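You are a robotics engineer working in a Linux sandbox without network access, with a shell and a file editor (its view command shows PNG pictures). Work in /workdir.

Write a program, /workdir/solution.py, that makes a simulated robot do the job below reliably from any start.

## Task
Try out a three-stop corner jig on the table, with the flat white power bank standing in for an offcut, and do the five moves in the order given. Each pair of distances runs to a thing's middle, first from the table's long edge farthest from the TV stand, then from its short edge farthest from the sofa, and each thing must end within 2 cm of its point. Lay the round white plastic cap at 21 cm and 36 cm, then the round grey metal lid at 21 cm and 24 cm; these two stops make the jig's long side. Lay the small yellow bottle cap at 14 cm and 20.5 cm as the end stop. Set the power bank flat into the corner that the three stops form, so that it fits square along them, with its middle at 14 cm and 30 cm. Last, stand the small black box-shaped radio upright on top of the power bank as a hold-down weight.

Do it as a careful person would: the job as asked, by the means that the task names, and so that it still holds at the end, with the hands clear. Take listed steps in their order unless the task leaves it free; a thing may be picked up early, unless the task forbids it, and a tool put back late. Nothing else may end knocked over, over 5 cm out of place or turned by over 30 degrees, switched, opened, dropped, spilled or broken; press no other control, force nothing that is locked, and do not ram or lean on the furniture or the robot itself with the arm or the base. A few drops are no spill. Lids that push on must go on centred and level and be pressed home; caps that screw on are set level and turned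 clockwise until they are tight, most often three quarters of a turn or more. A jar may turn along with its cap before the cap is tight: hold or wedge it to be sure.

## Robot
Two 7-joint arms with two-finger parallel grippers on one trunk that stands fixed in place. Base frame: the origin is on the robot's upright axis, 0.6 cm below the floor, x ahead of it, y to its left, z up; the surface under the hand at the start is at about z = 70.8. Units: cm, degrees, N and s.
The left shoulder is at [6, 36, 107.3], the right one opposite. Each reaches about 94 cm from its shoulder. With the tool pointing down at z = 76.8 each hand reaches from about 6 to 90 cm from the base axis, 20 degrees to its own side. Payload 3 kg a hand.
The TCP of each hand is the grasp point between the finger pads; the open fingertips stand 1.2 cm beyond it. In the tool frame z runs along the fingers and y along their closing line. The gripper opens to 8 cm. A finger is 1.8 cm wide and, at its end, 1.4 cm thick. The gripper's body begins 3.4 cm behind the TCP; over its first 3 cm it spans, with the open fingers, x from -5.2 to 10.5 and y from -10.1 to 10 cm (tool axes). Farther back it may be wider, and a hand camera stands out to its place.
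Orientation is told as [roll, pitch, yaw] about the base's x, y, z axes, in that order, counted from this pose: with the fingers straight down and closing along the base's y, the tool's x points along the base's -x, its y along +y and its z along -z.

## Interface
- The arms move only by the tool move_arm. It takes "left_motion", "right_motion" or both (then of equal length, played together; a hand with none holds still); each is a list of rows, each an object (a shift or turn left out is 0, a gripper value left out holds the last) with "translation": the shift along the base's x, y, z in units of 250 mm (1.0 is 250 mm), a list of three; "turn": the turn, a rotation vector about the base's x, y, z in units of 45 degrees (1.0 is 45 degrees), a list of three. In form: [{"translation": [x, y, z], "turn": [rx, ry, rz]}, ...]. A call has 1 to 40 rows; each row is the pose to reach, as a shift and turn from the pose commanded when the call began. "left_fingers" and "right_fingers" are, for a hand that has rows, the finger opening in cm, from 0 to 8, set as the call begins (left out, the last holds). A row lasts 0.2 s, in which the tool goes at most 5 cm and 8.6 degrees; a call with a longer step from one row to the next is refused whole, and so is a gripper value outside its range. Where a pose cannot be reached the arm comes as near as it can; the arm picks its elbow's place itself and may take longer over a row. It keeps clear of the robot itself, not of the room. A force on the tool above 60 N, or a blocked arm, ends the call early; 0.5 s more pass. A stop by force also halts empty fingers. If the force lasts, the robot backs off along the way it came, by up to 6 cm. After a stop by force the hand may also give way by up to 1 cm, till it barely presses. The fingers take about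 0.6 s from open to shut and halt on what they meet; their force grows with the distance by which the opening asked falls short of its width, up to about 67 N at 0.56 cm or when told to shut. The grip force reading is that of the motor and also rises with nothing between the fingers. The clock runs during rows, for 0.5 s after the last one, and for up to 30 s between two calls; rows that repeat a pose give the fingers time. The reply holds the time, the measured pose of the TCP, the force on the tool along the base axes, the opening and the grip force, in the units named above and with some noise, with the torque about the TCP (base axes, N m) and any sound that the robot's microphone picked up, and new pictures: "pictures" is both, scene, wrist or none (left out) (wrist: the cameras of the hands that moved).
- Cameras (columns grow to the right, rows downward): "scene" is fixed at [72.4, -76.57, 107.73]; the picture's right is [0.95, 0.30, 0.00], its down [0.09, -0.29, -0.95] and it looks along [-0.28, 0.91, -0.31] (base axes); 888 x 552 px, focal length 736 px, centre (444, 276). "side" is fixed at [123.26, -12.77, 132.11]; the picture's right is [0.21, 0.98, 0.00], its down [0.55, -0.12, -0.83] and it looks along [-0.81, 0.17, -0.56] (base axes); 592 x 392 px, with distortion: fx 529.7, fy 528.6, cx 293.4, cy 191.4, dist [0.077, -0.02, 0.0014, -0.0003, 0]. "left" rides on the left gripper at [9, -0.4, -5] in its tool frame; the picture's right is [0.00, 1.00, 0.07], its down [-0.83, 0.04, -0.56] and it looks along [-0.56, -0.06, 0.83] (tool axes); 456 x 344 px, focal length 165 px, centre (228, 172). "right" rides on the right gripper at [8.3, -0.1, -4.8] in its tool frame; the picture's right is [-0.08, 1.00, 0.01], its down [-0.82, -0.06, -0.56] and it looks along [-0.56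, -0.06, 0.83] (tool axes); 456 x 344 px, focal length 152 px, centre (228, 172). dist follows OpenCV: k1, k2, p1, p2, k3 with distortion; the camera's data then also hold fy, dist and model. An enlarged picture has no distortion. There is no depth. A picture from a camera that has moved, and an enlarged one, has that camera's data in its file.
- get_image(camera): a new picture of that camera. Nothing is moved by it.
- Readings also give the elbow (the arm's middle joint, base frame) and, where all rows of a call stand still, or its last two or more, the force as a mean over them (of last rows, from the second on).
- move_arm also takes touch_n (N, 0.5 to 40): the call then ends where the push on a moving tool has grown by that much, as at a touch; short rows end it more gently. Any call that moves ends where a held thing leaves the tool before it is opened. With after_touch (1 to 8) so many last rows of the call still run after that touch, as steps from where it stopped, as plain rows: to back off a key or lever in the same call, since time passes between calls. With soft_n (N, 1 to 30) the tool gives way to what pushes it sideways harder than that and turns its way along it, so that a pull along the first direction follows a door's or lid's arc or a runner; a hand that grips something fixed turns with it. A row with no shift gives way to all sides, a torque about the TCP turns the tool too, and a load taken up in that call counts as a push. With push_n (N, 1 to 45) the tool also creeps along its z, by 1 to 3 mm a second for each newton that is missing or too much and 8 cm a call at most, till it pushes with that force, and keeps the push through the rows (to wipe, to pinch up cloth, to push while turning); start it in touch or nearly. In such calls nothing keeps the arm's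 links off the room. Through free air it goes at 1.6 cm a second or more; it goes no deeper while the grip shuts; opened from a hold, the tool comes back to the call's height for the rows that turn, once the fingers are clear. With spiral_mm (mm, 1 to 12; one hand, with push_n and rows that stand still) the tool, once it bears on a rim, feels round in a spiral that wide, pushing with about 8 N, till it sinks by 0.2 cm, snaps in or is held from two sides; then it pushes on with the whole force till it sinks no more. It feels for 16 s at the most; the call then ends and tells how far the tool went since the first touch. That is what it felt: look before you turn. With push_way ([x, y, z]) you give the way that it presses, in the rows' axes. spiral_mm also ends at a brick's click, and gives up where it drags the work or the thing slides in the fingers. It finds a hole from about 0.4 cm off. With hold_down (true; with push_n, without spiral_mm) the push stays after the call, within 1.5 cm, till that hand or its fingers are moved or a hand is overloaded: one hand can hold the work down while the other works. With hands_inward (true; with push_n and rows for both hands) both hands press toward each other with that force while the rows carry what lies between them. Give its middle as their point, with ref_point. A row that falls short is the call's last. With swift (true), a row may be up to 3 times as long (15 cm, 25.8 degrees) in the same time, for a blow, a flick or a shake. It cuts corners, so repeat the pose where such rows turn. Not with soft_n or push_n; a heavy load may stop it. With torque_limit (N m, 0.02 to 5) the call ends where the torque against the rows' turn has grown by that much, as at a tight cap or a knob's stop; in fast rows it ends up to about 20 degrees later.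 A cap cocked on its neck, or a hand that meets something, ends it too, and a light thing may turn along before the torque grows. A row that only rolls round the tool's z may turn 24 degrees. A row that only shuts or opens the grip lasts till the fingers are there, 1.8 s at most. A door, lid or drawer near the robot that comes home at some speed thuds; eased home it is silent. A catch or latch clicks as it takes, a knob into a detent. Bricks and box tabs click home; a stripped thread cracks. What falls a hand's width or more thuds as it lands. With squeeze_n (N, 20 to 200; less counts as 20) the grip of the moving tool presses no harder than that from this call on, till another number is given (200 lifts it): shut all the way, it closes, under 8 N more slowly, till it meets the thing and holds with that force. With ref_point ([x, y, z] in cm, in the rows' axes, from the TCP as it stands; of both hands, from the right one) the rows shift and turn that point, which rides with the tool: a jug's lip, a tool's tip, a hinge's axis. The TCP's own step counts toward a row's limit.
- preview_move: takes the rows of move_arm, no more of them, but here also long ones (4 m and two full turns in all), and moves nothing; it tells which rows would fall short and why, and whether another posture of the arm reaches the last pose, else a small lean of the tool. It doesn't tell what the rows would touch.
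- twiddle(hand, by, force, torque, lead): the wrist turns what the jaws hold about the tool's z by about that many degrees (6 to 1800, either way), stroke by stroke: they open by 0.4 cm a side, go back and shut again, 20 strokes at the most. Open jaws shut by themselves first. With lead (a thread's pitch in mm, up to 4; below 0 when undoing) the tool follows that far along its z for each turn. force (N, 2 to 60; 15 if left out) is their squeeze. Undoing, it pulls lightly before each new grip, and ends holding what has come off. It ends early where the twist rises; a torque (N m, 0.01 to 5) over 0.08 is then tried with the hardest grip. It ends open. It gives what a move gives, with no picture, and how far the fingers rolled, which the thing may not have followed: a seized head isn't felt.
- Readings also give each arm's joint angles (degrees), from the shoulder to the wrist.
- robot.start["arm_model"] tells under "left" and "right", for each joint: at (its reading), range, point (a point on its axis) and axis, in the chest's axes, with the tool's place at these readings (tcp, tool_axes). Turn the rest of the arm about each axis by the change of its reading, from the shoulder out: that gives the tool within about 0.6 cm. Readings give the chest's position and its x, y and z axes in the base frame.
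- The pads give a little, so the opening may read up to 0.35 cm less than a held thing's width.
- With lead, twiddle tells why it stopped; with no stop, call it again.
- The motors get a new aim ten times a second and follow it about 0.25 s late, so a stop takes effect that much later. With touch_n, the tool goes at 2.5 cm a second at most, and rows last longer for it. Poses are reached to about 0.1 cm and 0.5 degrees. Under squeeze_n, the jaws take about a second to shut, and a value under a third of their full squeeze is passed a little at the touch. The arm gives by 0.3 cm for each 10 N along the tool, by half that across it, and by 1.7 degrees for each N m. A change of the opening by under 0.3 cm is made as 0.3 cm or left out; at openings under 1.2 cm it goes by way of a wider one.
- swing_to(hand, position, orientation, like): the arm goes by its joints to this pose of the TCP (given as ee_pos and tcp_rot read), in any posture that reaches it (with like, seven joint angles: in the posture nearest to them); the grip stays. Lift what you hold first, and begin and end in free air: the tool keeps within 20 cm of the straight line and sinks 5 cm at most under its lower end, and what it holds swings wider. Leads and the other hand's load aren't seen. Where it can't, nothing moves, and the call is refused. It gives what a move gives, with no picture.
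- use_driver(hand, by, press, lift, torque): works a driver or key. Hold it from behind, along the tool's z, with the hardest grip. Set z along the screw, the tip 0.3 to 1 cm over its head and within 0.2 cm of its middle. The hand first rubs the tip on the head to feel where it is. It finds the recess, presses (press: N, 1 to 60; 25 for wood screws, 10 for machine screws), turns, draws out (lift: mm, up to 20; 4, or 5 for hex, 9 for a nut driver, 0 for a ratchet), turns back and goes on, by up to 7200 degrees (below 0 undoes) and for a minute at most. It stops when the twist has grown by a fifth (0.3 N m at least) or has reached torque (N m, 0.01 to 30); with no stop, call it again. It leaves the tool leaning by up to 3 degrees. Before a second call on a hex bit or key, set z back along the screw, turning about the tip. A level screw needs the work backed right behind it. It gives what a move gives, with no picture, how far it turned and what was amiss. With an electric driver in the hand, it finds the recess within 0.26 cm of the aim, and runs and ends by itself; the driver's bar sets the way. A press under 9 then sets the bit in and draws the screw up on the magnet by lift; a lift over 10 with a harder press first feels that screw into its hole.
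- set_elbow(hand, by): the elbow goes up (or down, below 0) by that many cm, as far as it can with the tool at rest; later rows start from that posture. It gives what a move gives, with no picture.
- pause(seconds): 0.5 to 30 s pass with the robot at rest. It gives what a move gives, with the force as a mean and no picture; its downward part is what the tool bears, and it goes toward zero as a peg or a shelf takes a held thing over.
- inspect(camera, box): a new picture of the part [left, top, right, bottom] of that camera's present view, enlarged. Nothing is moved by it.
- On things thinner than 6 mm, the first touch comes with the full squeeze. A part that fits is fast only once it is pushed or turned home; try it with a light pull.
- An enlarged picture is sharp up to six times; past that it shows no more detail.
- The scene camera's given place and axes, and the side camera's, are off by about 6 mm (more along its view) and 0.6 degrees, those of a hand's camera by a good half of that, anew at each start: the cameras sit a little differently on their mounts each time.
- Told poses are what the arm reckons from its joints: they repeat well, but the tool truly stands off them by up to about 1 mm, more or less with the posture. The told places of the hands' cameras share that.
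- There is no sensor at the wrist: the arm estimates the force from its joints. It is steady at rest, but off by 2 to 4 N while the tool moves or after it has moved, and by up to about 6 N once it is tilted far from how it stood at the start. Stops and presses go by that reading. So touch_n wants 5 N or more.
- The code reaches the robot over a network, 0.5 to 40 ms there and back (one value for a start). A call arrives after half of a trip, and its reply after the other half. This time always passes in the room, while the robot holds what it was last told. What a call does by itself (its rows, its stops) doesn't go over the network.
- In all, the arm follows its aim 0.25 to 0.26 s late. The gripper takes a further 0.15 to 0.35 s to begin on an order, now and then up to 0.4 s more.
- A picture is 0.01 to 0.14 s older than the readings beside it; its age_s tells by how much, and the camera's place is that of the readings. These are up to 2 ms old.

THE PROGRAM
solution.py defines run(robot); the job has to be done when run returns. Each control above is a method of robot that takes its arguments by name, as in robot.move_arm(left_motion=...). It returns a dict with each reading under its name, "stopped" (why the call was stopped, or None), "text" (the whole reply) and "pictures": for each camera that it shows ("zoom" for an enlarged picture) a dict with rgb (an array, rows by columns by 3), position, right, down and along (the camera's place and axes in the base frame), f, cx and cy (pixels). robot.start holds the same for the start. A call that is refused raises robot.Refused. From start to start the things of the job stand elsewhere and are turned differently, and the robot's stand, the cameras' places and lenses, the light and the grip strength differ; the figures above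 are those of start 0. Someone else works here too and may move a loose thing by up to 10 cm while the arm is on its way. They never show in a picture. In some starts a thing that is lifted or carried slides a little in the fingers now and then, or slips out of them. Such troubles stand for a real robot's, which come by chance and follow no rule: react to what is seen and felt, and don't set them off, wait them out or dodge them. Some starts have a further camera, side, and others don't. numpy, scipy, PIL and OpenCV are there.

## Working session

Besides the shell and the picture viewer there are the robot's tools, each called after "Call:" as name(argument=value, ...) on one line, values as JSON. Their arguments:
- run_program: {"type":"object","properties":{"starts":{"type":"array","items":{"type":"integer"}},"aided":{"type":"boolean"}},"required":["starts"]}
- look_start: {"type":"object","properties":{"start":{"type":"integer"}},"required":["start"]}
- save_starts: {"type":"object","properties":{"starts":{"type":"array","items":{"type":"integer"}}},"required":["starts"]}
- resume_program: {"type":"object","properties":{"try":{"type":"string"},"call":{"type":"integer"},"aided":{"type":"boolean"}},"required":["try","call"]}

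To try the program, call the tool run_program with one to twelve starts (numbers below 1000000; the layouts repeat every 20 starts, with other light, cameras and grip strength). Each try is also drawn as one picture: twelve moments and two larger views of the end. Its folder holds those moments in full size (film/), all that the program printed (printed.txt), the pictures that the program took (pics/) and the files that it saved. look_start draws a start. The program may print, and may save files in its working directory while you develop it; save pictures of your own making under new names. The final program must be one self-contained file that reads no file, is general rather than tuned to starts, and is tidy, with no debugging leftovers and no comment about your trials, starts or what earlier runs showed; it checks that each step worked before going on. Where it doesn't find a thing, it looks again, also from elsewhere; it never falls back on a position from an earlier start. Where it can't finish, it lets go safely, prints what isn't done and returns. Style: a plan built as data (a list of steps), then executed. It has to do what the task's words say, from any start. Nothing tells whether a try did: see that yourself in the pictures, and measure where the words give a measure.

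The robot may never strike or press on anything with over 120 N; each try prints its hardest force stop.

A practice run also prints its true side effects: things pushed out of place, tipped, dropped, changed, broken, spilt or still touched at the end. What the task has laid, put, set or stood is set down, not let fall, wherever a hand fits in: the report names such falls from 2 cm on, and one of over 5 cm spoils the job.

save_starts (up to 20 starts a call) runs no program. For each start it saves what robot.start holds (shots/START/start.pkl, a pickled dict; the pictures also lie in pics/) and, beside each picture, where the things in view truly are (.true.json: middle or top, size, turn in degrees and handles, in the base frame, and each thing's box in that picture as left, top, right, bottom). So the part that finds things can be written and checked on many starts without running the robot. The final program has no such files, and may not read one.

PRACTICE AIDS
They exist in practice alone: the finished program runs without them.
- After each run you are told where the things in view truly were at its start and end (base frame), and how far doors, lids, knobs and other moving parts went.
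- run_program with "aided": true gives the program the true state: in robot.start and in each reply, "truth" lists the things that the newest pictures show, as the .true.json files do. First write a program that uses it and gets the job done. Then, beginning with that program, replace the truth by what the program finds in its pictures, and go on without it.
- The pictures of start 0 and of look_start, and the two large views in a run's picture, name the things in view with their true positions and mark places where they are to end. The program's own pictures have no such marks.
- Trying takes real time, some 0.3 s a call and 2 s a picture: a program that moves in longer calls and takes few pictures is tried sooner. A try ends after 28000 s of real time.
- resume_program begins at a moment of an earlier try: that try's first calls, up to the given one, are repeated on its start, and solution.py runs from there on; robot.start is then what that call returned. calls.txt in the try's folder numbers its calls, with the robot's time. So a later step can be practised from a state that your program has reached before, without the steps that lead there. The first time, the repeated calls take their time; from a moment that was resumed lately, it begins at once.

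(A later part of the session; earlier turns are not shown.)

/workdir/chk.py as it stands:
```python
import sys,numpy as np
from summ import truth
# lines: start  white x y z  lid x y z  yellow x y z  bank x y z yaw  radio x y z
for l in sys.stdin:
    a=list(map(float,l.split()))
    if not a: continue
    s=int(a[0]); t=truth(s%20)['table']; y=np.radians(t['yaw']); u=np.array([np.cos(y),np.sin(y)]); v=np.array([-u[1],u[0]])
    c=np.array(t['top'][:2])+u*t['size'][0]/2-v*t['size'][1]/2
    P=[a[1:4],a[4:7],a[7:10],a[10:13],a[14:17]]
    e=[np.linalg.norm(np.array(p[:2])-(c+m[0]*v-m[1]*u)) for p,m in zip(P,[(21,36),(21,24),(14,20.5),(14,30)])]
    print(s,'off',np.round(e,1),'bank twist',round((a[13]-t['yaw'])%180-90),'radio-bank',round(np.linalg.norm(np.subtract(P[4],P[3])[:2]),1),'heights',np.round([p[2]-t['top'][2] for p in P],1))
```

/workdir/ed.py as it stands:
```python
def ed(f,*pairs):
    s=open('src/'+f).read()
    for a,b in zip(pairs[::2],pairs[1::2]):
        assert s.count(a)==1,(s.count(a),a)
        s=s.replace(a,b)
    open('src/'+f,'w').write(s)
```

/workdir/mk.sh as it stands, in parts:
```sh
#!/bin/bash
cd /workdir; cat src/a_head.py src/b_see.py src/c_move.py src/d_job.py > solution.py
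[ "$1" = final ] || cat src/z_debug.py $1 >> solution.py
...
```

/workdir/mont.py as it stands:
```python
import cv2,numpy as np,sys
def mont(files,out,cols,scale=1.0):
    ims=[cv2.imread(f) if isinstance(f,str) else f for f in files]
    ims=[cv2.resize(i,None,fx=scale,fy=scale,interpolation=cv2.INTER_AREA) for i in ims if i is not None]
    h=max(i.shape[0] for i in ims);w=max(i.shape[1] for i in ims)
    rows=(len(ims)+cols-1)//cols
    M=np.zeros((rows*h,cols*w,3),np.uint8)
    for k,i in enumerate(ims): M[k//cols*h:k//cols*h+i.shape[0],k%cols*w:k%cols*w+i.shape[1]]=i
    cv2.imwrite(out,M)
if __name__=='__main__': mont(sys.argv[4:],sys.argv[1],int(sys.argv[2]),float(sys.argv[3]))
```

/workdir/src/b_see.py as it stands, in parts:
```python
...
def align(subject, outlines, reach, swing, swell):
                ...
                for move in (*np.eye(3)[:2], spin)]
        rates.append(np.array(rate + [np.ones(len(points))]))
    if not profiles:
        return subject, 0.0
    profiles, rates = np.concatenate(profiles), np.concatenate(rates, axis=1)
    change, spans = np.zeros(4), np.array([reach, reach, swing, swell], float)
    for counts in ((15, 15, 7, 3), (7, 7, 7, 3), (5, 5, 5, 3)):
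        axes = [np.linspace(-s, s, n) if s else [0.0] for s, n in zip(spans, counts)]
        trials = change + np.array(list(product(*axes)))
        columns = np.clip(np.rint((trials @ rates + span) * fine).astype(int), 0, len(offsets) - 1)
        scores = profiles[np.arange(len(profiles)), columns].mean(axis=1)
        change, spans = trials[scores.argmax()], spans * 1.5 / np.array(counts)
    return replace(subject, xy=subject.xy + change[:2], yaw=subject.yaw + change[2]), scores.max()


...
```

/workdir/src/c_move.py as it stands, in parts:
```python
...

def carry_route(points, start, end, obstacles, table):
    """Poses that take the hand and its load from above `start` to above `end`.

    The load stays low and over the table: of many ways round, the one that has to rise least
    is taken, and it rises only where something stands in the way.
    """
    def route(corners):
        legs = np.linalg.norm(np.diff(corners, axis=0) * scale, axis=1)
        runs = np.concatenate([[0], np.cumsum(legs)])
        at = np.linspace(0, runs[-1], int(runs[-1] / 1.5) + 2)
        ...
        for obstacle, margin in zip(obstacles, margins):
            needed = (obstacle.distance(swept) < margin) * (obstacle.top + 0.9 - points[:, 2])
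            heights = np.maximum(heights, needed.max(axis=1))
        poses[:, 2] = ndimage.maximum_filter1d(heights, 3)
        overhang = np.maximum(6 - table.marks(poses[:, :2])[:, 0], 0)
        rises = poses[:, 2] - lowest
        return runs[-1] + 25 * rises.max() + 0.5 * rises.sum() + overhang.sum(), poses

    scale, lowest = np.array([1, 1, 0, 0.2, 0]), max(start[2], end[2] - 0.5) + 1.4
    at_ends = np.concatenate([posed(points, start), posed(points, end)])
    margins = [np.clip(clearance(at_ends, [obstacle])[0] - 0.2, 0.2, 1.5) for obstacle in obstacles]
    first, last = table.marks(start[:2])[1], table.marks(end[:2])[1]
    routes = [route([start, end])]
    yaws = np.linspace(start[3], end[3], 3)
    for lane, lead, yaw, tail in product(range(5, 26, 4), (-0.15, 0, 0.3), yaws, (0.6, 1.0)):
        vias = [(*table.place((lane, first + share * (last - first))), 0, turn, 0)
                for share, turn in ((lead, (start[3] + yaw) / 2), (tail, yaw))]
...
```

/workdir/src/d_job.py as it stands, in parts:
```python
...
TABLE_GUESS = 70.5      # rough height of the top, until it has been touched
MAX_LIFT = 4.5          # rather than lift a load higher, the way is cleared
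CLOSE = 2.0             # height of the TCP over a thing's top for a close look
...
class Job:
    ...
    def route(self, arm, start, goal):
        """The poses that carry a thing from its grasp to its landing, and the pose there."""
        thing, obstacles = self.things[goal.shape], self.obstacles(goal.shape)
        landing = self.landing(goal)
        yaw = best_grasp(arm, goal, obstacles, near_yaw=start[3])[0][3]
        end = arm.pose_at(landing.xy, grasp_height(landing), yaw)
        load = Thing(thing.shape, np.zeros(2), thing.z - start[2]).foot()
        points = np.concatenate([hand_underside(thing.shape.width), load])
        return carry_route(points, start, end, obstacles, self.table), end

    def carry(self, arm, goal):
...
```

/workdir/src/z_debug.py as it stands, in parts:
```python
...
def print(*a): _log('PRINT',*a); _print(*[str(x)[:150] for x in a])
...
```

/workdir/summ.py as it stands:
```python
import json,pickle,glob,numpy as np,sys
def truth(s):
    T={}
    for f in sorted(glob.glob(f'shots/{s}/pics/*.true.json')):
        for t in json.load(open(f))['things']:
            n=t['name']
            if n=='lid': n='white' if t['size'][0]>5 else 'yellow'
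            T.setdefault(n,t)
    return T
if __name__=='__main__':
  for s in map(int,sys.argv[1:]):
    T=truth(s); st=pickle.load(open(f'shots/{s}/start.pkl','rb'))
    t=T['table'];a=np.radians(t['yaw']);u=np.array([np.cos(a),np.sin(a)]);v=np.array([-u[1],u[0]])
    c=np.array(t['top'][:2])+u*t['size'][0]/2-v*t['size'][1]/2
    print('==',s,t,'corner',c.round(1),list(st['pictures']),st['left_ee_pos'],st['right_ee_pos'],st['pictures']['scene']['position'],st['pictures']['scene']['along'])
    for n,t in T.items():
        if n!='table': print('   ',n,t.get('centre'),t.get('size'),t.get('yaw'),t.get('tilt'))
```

```bash
cd /workdir && cat > e.py <<'E'
from ed import ed
ed('c_move.py',
'def carry_route(points, start, end, obstacles, table):','def carry_route(points, start, end, obstacles, table, lift):',
'max(start[2], end[2] - 0.5) + 1.4','max(start[2], end[2] - 0.5) + lift',
'"""Poses that take the hand and its load from above `start` to above `end`.','"""Poses that take the hand and its load from `lift` above `start` to above `end`.')
ed('d_job.py',
'''MAX_LIFT = 4.5 ''','''LIFT = 1.4              # height at which a load is carried
FLAT_LIFT = 1.7         # ... and a flat one, so that the fingertips clear it should it slip out
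MAX_LIFT = 4.5 ''',
'''        return carry_route(points, start, end, obstacles, self.table), end
''','''        lift = FLAT_LIFT if thing.shape.height < FLAT_LIFT else LIFT
        return carry_route(points, start, end, obstacles, self.table, lift), end
''')
ed('b_see.py','trials = change +','moves = change +','(trials @ rates','(moves @ rates','= trials[scores','= moves[scores')
E
python3 e.py && ./mk.sh final && awk 'length>100{print FNR": "length}' solution.py; md5sum solution.py
```

```text
c0eabd2efa8386ab27b355f2e86cb0df  solution.py
```

Call:
run_program(starts=[11000,22021,33042,44063,55084,66105,77126,88147,99168,110189])

```text
start 11000: the program ran to its end; ended at 434 s after 219 calls; force stops 0; side effects: none; picture: runs/028_start11000/film.png
truly, at the start (base frame, cm): lid middle [66.1, -6.2, 72.3], turned -150.0 degrees; table top [87.9, 4.9, 70.8], turned -93.0 degrees; small tin lid middle [51.8, -3.0, 71.5], turned -50.0 degrees; lid middle [56.3, -11.5, 71.6], turned -60.0 degrees; power bank middle [67.1, 18.7, 71.6], turned -3.0 degrees; small radio middle [54.8, 41.9, 76.3], turned -147.0 degrees; dimpled glass middle [79.3, 1.8, 75.1], turned -119.0 degrees; sponge middle [75.0, -17.4, 72.4]; tray middle [90.9, 20.7, 71.9], turned -93.0 degrees; dimpled glass middle [83.1, -9.9, 75.1], turned -78.0 degrees
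truly, at the end (base frame, cm): lid middle [61.9, -19.8, 72.3], turned -151.0 degrees; table top [87.9, 4.9, 70.8], turned -93.0 degrees; small tin lid middle [61.3, -31.9, 71.5], turned -50.0 degrees; lid middle [54.4, -34.6, 71.6], turned -60.0 degrees; power bank middle [54.7, -25.3, 71.6], turned -3.0 degrees; small radio middle [54.8, -25.4, 77.9], turned 87.0 degrees

start 22021: the program ran to its end; ended at 471 s after 245 calls; force stops 0; side effects: none; picture: runs/028_start22021/film.png
truly, at the start (base frame, cm): lid middle [64.3, -3.1, 71.9], turned -75.0 degrees; table top [86.9, 6.3, 70.4], turned -95.0 degrees; small tin lid middle [51.7, -0.9, 71.1], turned -109.0 degrees; lid middle [53.3, -9.5, 71.1], turned -101.0 degrees; power bank middle [59.7, 24.0, 71.2], turned -19.0 degrees; small radio middle [45.3, 23.4, 75.9], turned -64.0 degrees; dimpled glass middle [82.0, 2.4, 74.7], turned -105.0 degrees; sponge middle [73.4, -16.4, 72.0]; dimpled glass middle [81.6, -8.4, 74.7], turned -80.0 degrees; tray middle [90.4, 21.9, 71.4], turned -95.0 degrees; dimpled glass middle [92.5, 1.2, 74.7], turned -155.0 degrees
truly, at the end (base frame, cm): lid middle [60.3, -17.5, 71.9], turned -75.0 degrees; table top [86.9, 6.3, 70.4], turned -95.0 degrees; small tin lid middle [59.2, -29.5, 71.1], turned -109.0 degrees; lid middle [52.1, -32.1, 71.1], turned -101.0 degrees; power bank middle [52.9, -22.8, 71.2], turned -5.0 degrees; small radio middle [52.9, -22.8, 77.5], turned -95.0 degrees

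start 33042: the program ran to its end; ended at 347 s after 181 calls; force stops 0; side effects: none; picture: runs/028_start33042/film.png
truly, at the start (base frame, cm): lid middle [59.0, -6.7, 71.7], turned -45.0 degrees; table top [81.5, 7.3, 70.2], turned -89.0 degrees; small tin lid middle [47.6, -3.6, 70.9], turned -95.0 degrees; lid middle [52.0, -13.9, 71.0], turned -134.0 degrees; power bank middle [59.4, 6.8, 71.0], turned 12.0 degrees; small radio middle [55.7, 24.8, 75.7], turned 56.0 degrees; dimpled glass middle [74.8, 2.2, 74.5], turned -83.0 degrees; tray middle [83.2, 23.2, 71.3], turned -89.0 degrees; dimpled glass middle [85.8, 2.8, 74.5], turned 177.0 degrees; dimpled glass middle [78.0, -9.1, 74.5], turned -72.0 degrees; tray middle [82.4, 50.0, 71.3], turned -89.0 degrees; sponge middle [69.4, -17.9, 71.8]; dimpled glass middle [97.6, 4.2, 74.5], turned -74.0 degrees; dimpled glass middle [88.4, -7.1, 74.5], turned -74.0 degrees
truly, at the end (base frame, cm): lid middle [57.6, -19.2, 71.7], turned -90.0 degrees; table top [81.5, 7.3, 70.2], turned -89.0 degrees; small tin lid middle [57.9, -31.4, 70.9], turned -95.0 degrees; lid middle [51.3, -34.9, 71.0], turned -119.0 degrees; power bank middle [51.0, -25.5, 71.0], turned 2.0 degrees; small radio middle [51.0, -25.3, 77.3], turned -88.0 degrees

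start 44063: the program ran to its end; ended at 457 s after 246 calls; force stops 0; side effects: none; picture: runs/028_start44063/film.png
truly, at the start (base frame, cm): lid middle [55.8, 1.3, 71.3], turned -134.0 degrees; table top [77.6, 15.0, 69.8], turned -88.0 degrees; small tin lid middle [42.3, 3.9, 70.5], turned -110.0 degrees; lid middle [47.4, -6.2, 70.5], turned -53.0 degrees; power bank middle [48.0, 36.1, 70.6], turned 10.0 degrees; small radio middle [45.7, 14.2, 75.3], turned -113.0 degrees; sponge middle [67.5, -9.8, 71.4]; dimpled glass middle [69.8, 10.8, 74.0], turned -80.0 degrees; dimpled glass middle [70.8, -0.2, 74.0], turned -92.0 degrees; dish cloth middle [77.9, -29.9, 69.9], its own corners [[62.5, -45.9, 69.9], [92.8, -45.3, 69.9], [92.8, -14.9, 69.9], [62.5, -15.5, 69.9]], 100% lying open; tray middle [79.3, 30.9, 70.8], turned -89.0 degrees; teaspoon middle [81.9, -13.2, 70.5], turned 1.0 degrees; dimpled glass middle [82.5, -3.2, 74.0], turned -129.0 degrees; dimpled glass middle [80.9, 10.2, 74.0], turned -166.0 degrees; dimpled glass middle [92.7, -6.6, 74.0], turned -123.0 degrees
truly, at the end (base frame, cm): lid middle [53.9, -11.6, 71.3], turned -149.0 degrees; table top [77.6, 15.0, 69.8], turned -88.0 degrees; small tin lid middle [54.1, -23.8, 70.5], turned -109.0 degrees; lid middle [47.5, -27.2, 70.5], turned -52.0 degrees; power bank middle [47.0, -17.7, 70.6], turned 2.0 degrees; small radio middle [47.1, -17.6, 76.9], turned -88.0 degrees
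Placing the power bank: the load doesn't come to rest at the height it should
Placing the radio: the load doesn't come to rest at the height it should

start 55084: the program ran to its end; ended at 443 s after 225 calls; force stops 0; side effects: none; picture: runs/028_start55084/film.png
truly, at the start (base frame, cm): lid middle [59.4, -9.4, 71.3], turned -44.0 degrees; table top [81.4, 0.2, 69.8], turned -95.0 degrees; small tin lid middle [46.5, -8.1, 70.5], turned -52.0 degrees; lid middle [49.5, -16.1, 70.5], turned -50.0 degrees; power bank middle [61.4, 20.8, 70.6], turned -10.0 degrees; small radio middle [52.2, 6.5, 75.3], turned 107.0 degrees; dimpled glass middle [73.5, -4.7, 74.1], turned -133.0 degrees; tray middle [85.0, 15.8, 70.8], turned -96.0 degrees; dimpled glass middle [86.9, -4.9, 74.1], turned -155.0 degrees; dimpled glass middle [75.3, -15.4, 74.1], turned -90.0 degrees; dimpled glass middle [86.5, -14.9, 74.1], turned -80.0 degrees; dimpled glass middle [97.0, -4.9, 74.1], turned -80.0 degrees; sponge middle [68.3, -23.2, 71.4]
truly, at the end (base frame, cm): lid middle [54.6, -23.4, 71.3], turned -21.0 degrees; table top [81.4, 0.2, 69.8], turned -95.0 degrees; small tin lid middle [53.3, -35.3, 70.5], turned -52.0 degrees; lid middle [46.1, -38.0, 70.5], turned -80.0 degrees; power bank middle [47.0, -28.8, 70.6], turned -6.0 degrees; small radio middle [47.0, -28.8, 76.9], turned 83.0 degrees

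start 66105: the program ran to its end; ended at 352 s after 182 calls; force stops 0; side effects: none; picture: runs/028_start66105/film.png
truly, at the start (base frame, cm): lid middle [64.3, -4.0, 71.5], turned -148.0 degrees; table top [85.6, 9.3, 70.0], turned -91.0 degrees; small tin lid middle [49.6, -0.3, 70.7], turned -134.0 degrees; lid middle [55.7, -9.2, 70.7], turned -140.0 degrees; power bank middle [62.2, 15.0, 70.8], turned 1.0 degrees; small radio middle [52.0, 46.8, 75.5], turned 70.0 degrees; dimpled glass middle [76.2, 5.0, 74.2], turned -139.0 degrees; dimpled glass middle [80.5, -4.6, 74.2], turned -77.0 degrees; dimpled glass middle [87.6, 5.0, 74.2], turned -123.0 degrees; sponge middle [74.1, -13.9, 71.6]; tray middle [87.9, 25.1, 71.0], turned -91.0 degrees; dish cloth middle [84.1, -35.7, 70.1], its own corners [[68.0, -51.0, 70.1], [98.3, -51.6, 70.1], [99.5, -21.3, 70.1], [69.3, -20.6, 70.1]], 100% lying open; dimpled glass middle [91.9, -5.4, 74.2], turned -76.0 degrees
truly, at the end (base frame, cm): lid middle [60.8, -16.4, 71.5], turned -117.0 degrees; table top [85.6, 9.3, 70.0], turned -91.0 degrees; small tin lid middle [60.5, -28.4, 70.7], turned -134.0 degrees; lid middle [53.6, -31.6, 70.7], turned -165.0 degrees; power bank middle [53.7, -22.2, 70.8], turned 0.0 degrees; small radio middle [53.7, -22.3, 77.1], turned -90.0 degrees

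start 77126: the program ran to its end; ended at 346 s after 181 calls; force stops 0; side effects: none; picture: runs/028_start77126/film.png
truly, at the start (base frame, cm): lid middle [56.5, -2.3, 71.4], turned -67.0 degrees; table top [79.5, 11.0, 69.9], turned -90.0 degrees; small tin lid middle [43.8, 1.6, 70.6], turned -44.0 degrees; lid middle [47.8, -9.5, 70.6], turned -49.0 degrees; power bank middle [37.3, 28.7, 70.7], turned 1.0 degrees; small radio middle [49.3, 40.9, 75.4], turned 24.0 degrees; sponge middle [68.7, -13.5, 71.5]; dimpled glass middle [74.0, 7.4, 74.1], turned -102.0 degrees; dish cloth middle [78.6, -34.0, 69.9], its own corners [[62.7, -49.5, 70.0], [93.0, -49.7, 70.0], [93.8, -19.3, 70.0], [63.6, -19.1, 70.0]], 100% lying open; dimpled glass middle [70.4, -3.5, 74.1], turned -38.0 degrees; tray middle [81.6, 26.9, 70.9], turned -90.0 degrees; teaspoon middle [83.0, -17.3, 70.6], turned -1.0 degrees; dimpled glass middle [85.4, -5.3, 74.1], turned -79.0 degrees; dimpled glass middle [85.5, 6.5, 74.1], turned -150.0 degrees
truly, at the end (base frame, cm): lid middle [54.9, -15.0, 71.4], turned -97.0 degrees; table top [79.5, 11.0, 69.9], turned -90.0 degrees; small tin lid middle [54.9, -27.1, 70.6], turned -43.0 degrees; lid middle [48.1, -30.4, 70.6], turned -49.0 degrees; power bank middle [48.0, -20.9, 70.7], turned 0.0 degrees; small radio middle [48.1, -20.6, 77.0], turned -90.0 degrees

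start 88147: the program ran to its end; ended at 340 s after 181 calls; force stops 0; side effects: none; picture: runs/028_start88147/film.png
truly, at the start (base frame, cm): lid middle [56.8, -6.9, 71.3], turned -34.0 degrees; table top [79.7, 6.7, 69.8], turned -91.0 degrees; small tin lid middle [44.2, -4.2, 70.5], turned -62.0 degrees; lid middle [49.6, -12.5, 70.6], turned -41.0 degrees; power bank middle [45.3, 8.3, 70.6], turned -4.0 degrees; small radio middle [53.4, 34.3, 75.3], turned -51.0 degrees; dimpled glass middle [69.8, 3.1, 74.1], turned -135.0 degrees; sponge middle [68.7, -17.8, 71.5]; dimpled glass middle [72.0, -7.9, 74.1], turned -55.0 degrees; dish cloth middle [78.4, -38.3, 69.9], its own corners [[62.4, -53.7, 69.9], [92.7, -54.2, 70.0], [93.8, -23.8, 69.9], [63.5, -23.3, 69.9]], 100% lying open; tray middle [82.0, 22.5, 70.9], turned -91.0 degrees; dimpled glass middle [85.7, 2.1, 74.1], turned -151.0 degrees
truly, at the end (base frame, cm): lid middle [55.0, -19.2, 71.3], turned 4.0 degrees; table top [79.7, 6.7, 69.8], turned -91.0 degrees; small tin lid middle [54.9, -31.3, 70.5], turned -62.0 degrees; lid middle [48.0, -34.4, 70.6], turned -71.0 degrees; power bank middle [48.0, -25.1, 70.6], turned 0.0 degrees; small radio middle [48.1, -24.9, 76.9], turned -90.0 degrees

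start 99168: the program ran to its end; ended at 383 s after 206 calls; force stops 0; side effects: none; picture: runs/028_start99168/film.png
truly, at the start (base frame, cm): lid middle [58.0, -8.4, 71.7], turned -38.0 degrees; table top [80.6, 4.9, 70.2], turned -92.0 degrees; small tin lid middle [45.2, -5.7, 70.9], turned -145.0 degrees; lid middle [47.6, -13.8, 70.9], turned -101.0 degrees; power bank middle [43.3, 11.7, 71.0], turned 12.0 degrees; small radio middle [43.5, 28.5, 75.7], turned 169.0 degrees; dimpled glass middle [76.0, 0.8, 74.4], turned -102.0 degrees; sponge middle [69.0, -19.3, 71.8]; dimpled glass middle [73.1, -9.4, 74.4], turned -106.0 degrees; dish cloth middle [78.2, -40.1, 70.2], its own corners [[61.9, -55.1, 70.3], [92.1, -56.3, 70.3], [93.9, -25.9, 70.3], [63.7, -24.7, 70.3]], 100% lying open
truly, at the end (base frame, cm): lid middle [55.2, -20.2, 71.7], turned -38.0 degrees; table top [80.6, 4.9, 70.2], turned -92.0 degrees; small tin lid middle [54.6, -32.4, 70.9], turned -145.0 degrees; lid middle [47.9, -35.4, 70.9], turned -101.0 degrees; power bank middle [48.1, -25.9, 71.0], turned -1.0 degrees; small radio middle [48.1, -25.9, 77.3], turned -92.0 degrees
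Placing the power bank: the power bank isn't where it was thought to be

start 110189: the program ran to its end; ended at 355 s after 181 calls; force stops 0; side effects: none; picture: runs/028_start110189/film.png
truly, at the start (base frame, cm): lid middle [64.6, -4.1, 71.4], turned -79.0 degrees; table top [87.8, 4.7, 69.9], turned -96.0 degrees; small tin lid middle [50.7, -1.9, 70.6], turned -142.0 degrees; lid middle [55.4, -12.6, 70.6], turned -50.0 degrees; power bank middle [55.3, 25.1, 70.7], turned -16.0 degrees; small radio middle [60.8, 43.4, 75.4], turned -151.0 degrees; sponge middle [73.9, -16.5, 71.5]; dimpled glass middle [78.0, 1.1, 74.1], turned -95.0 degrees; dimpled glass middle [82.2, -9.9, 74.1], turned -81.0 degrees; dish cloth middle [82.1, -39.9, 69.9], its own corners [[64.7, -53.7, 70.0], [94.7, -57.2, 70.0], [98.8, -27.0, 70.0], [68.7, -23.6, 70.0]], 100% lying open
truly, at the end (base frame, cm): lid middle [60.7, -18.7, 71.4], turned -124.0 degrees; table top [87.8, 4.7, 69.9], turned -96.0 degrees; small tin lid middle [59.3, -30.7, 70.6], turned -142.0 degrees; lid middle [52.1, -33.4, 70.6], turned -49.0 degrees; power bank middle [53.1, -23.9, 70.7], turned -6.0 degrees; small radio middle [53.2, -23.7, 77.0], turned 84.0 degrees
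```

```bash
cd /workdir && python3 chk.py <<'E'
11000 61.9 -19.8 72.3 61.3 -31.9 71.5 54.4 -34.6 71.6 54.7 -25.3 71.6 -3 54.8 -25.4 77.9
22021 60.3 -17.5 71.9 59.2 -29.5 71.1 52.1 -32.1 71.1 52.9 -22.8 71.2 -5 52.9 -22.8 77.5
33042 57.6 -19.2 71.7 57.9 -31.4 70.9 51.3 -34.9 71.0 51.0 -25.5 71.0 2 51.0 -25.3 77.3
44063 53.9 -11.6 71.3 54.1 -23.8 70.5 47.5 -27.2 70.5 47.0 -17.7 70.6 2 47.1 -17.6 76.9
55084 54.6 -23.4 71.3 53.3 -35.3 70.5 46.1 -38.0 70.5 47.0 -28.8 70.6 -6 47.0 -28.8 76.9
66105 60.8 -16.4 71.5 60.5 -28.4 70.7 53.6 -31.6 70.7 53.7 -22.2 70.8 0 53.7 -22.3 77.1
77126 54.9 -15.0 71.4 54.9 -27.1 70.6 48.1 -30.4 70.6 48.0 -20.9 70.7 0 48.1 -20.6 77.0
88147 55.0 -19.2 71.3 54.9 -31.3 70.5 48.0 -34.4 70.6 48.0 -25.1 70.6 0 48.1 -24.9 76.9
99168 55.2 -20.2 71.7 54.6 -32.4 70.9 47.9 -35.4 70.9 48.1 -25.9 71.0 -1 48.1 -25.9 77.3
110189 60.7 -18.7 71.4 59.3 -30.7 70.6 52.1 -33.4 70.6 53.1 -23.9 70.7 -6 53.2 -23.7 77.0
E
python3 - <<'E'
import glob,cv2
from mont import mont
ims=[]
for d in ('028_start22021','028_start55084'):
    fs=sorted(f for f in glob.glob(f'runs/{d}/pics/*.png') if '/000_' not in f)[42:-8]
    print(d,len(fs))
    for f in fs:
        im=cv2.imread(f); cv2.putText(im,f.split('/')[-1][:-4],(5,30),0,1,(0,0,255),2); ims.append(im)
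    ims+= [ims[0]*0]*(-len(ims)%7)
mont(ims,'v/extra.png',7,0.45)
E
```

```text
11000 off [0.2 0.2 0.4 0.2] bank twist 0 radio-bank 0.1 heights [1.5 0.7 0.8 0.8 7.1]
22021 off [0.1 0.  0.3 0.2] bank twist 0 radio-bank 0.0 heights [1.5 0.7 0.7 0.8 7.1]
33042 off [0.1 0.3 0.6 0.5] bank twist 1 radio-bank 0.2 heights [1.5 0.7 0.8 0.8 7.1]
44063 off [0.3 0.4 0.4 0.5] bank twist 0 radio-bank 0.1 heights [1.5 0.7 0.7 0.8 7.1]
55084 off [0.2 0.5 0.5 0.3] bank twist -1 radio-bank 0.0 heights [1.5 0.7 0.7 0.8 7.1]
66105 off [0.2 0.1 0.2 0.2] bank twist 1 radio-bank 0.1 heights [1.5 0.7 0.7 0.8 7.1]
77126 off [0.1 0.1 0.2 0.1] bank twist 0 radio-bank 0.3 heights [1.5 0.7 0.7 0.8 7.1]
88147 off [0.4 0.5 0.5 0.5] bank twist 1 radio-bank 0.2 heights [1.5 0.7 0.8 0.8 7.1]
99168 off [0.2 0.2 0.3 0.3] bank twist 1 radio-bank 0.0 heights [1.5 0.7 0.7 0.8 7.1]
110189 off [0.  0.2 0.  0.1] bank twist 0 radio-bank 0.2 heights [1.5 0.7 0.7 0.8 7.1]
028_start22021 28
028_start55084 19
```

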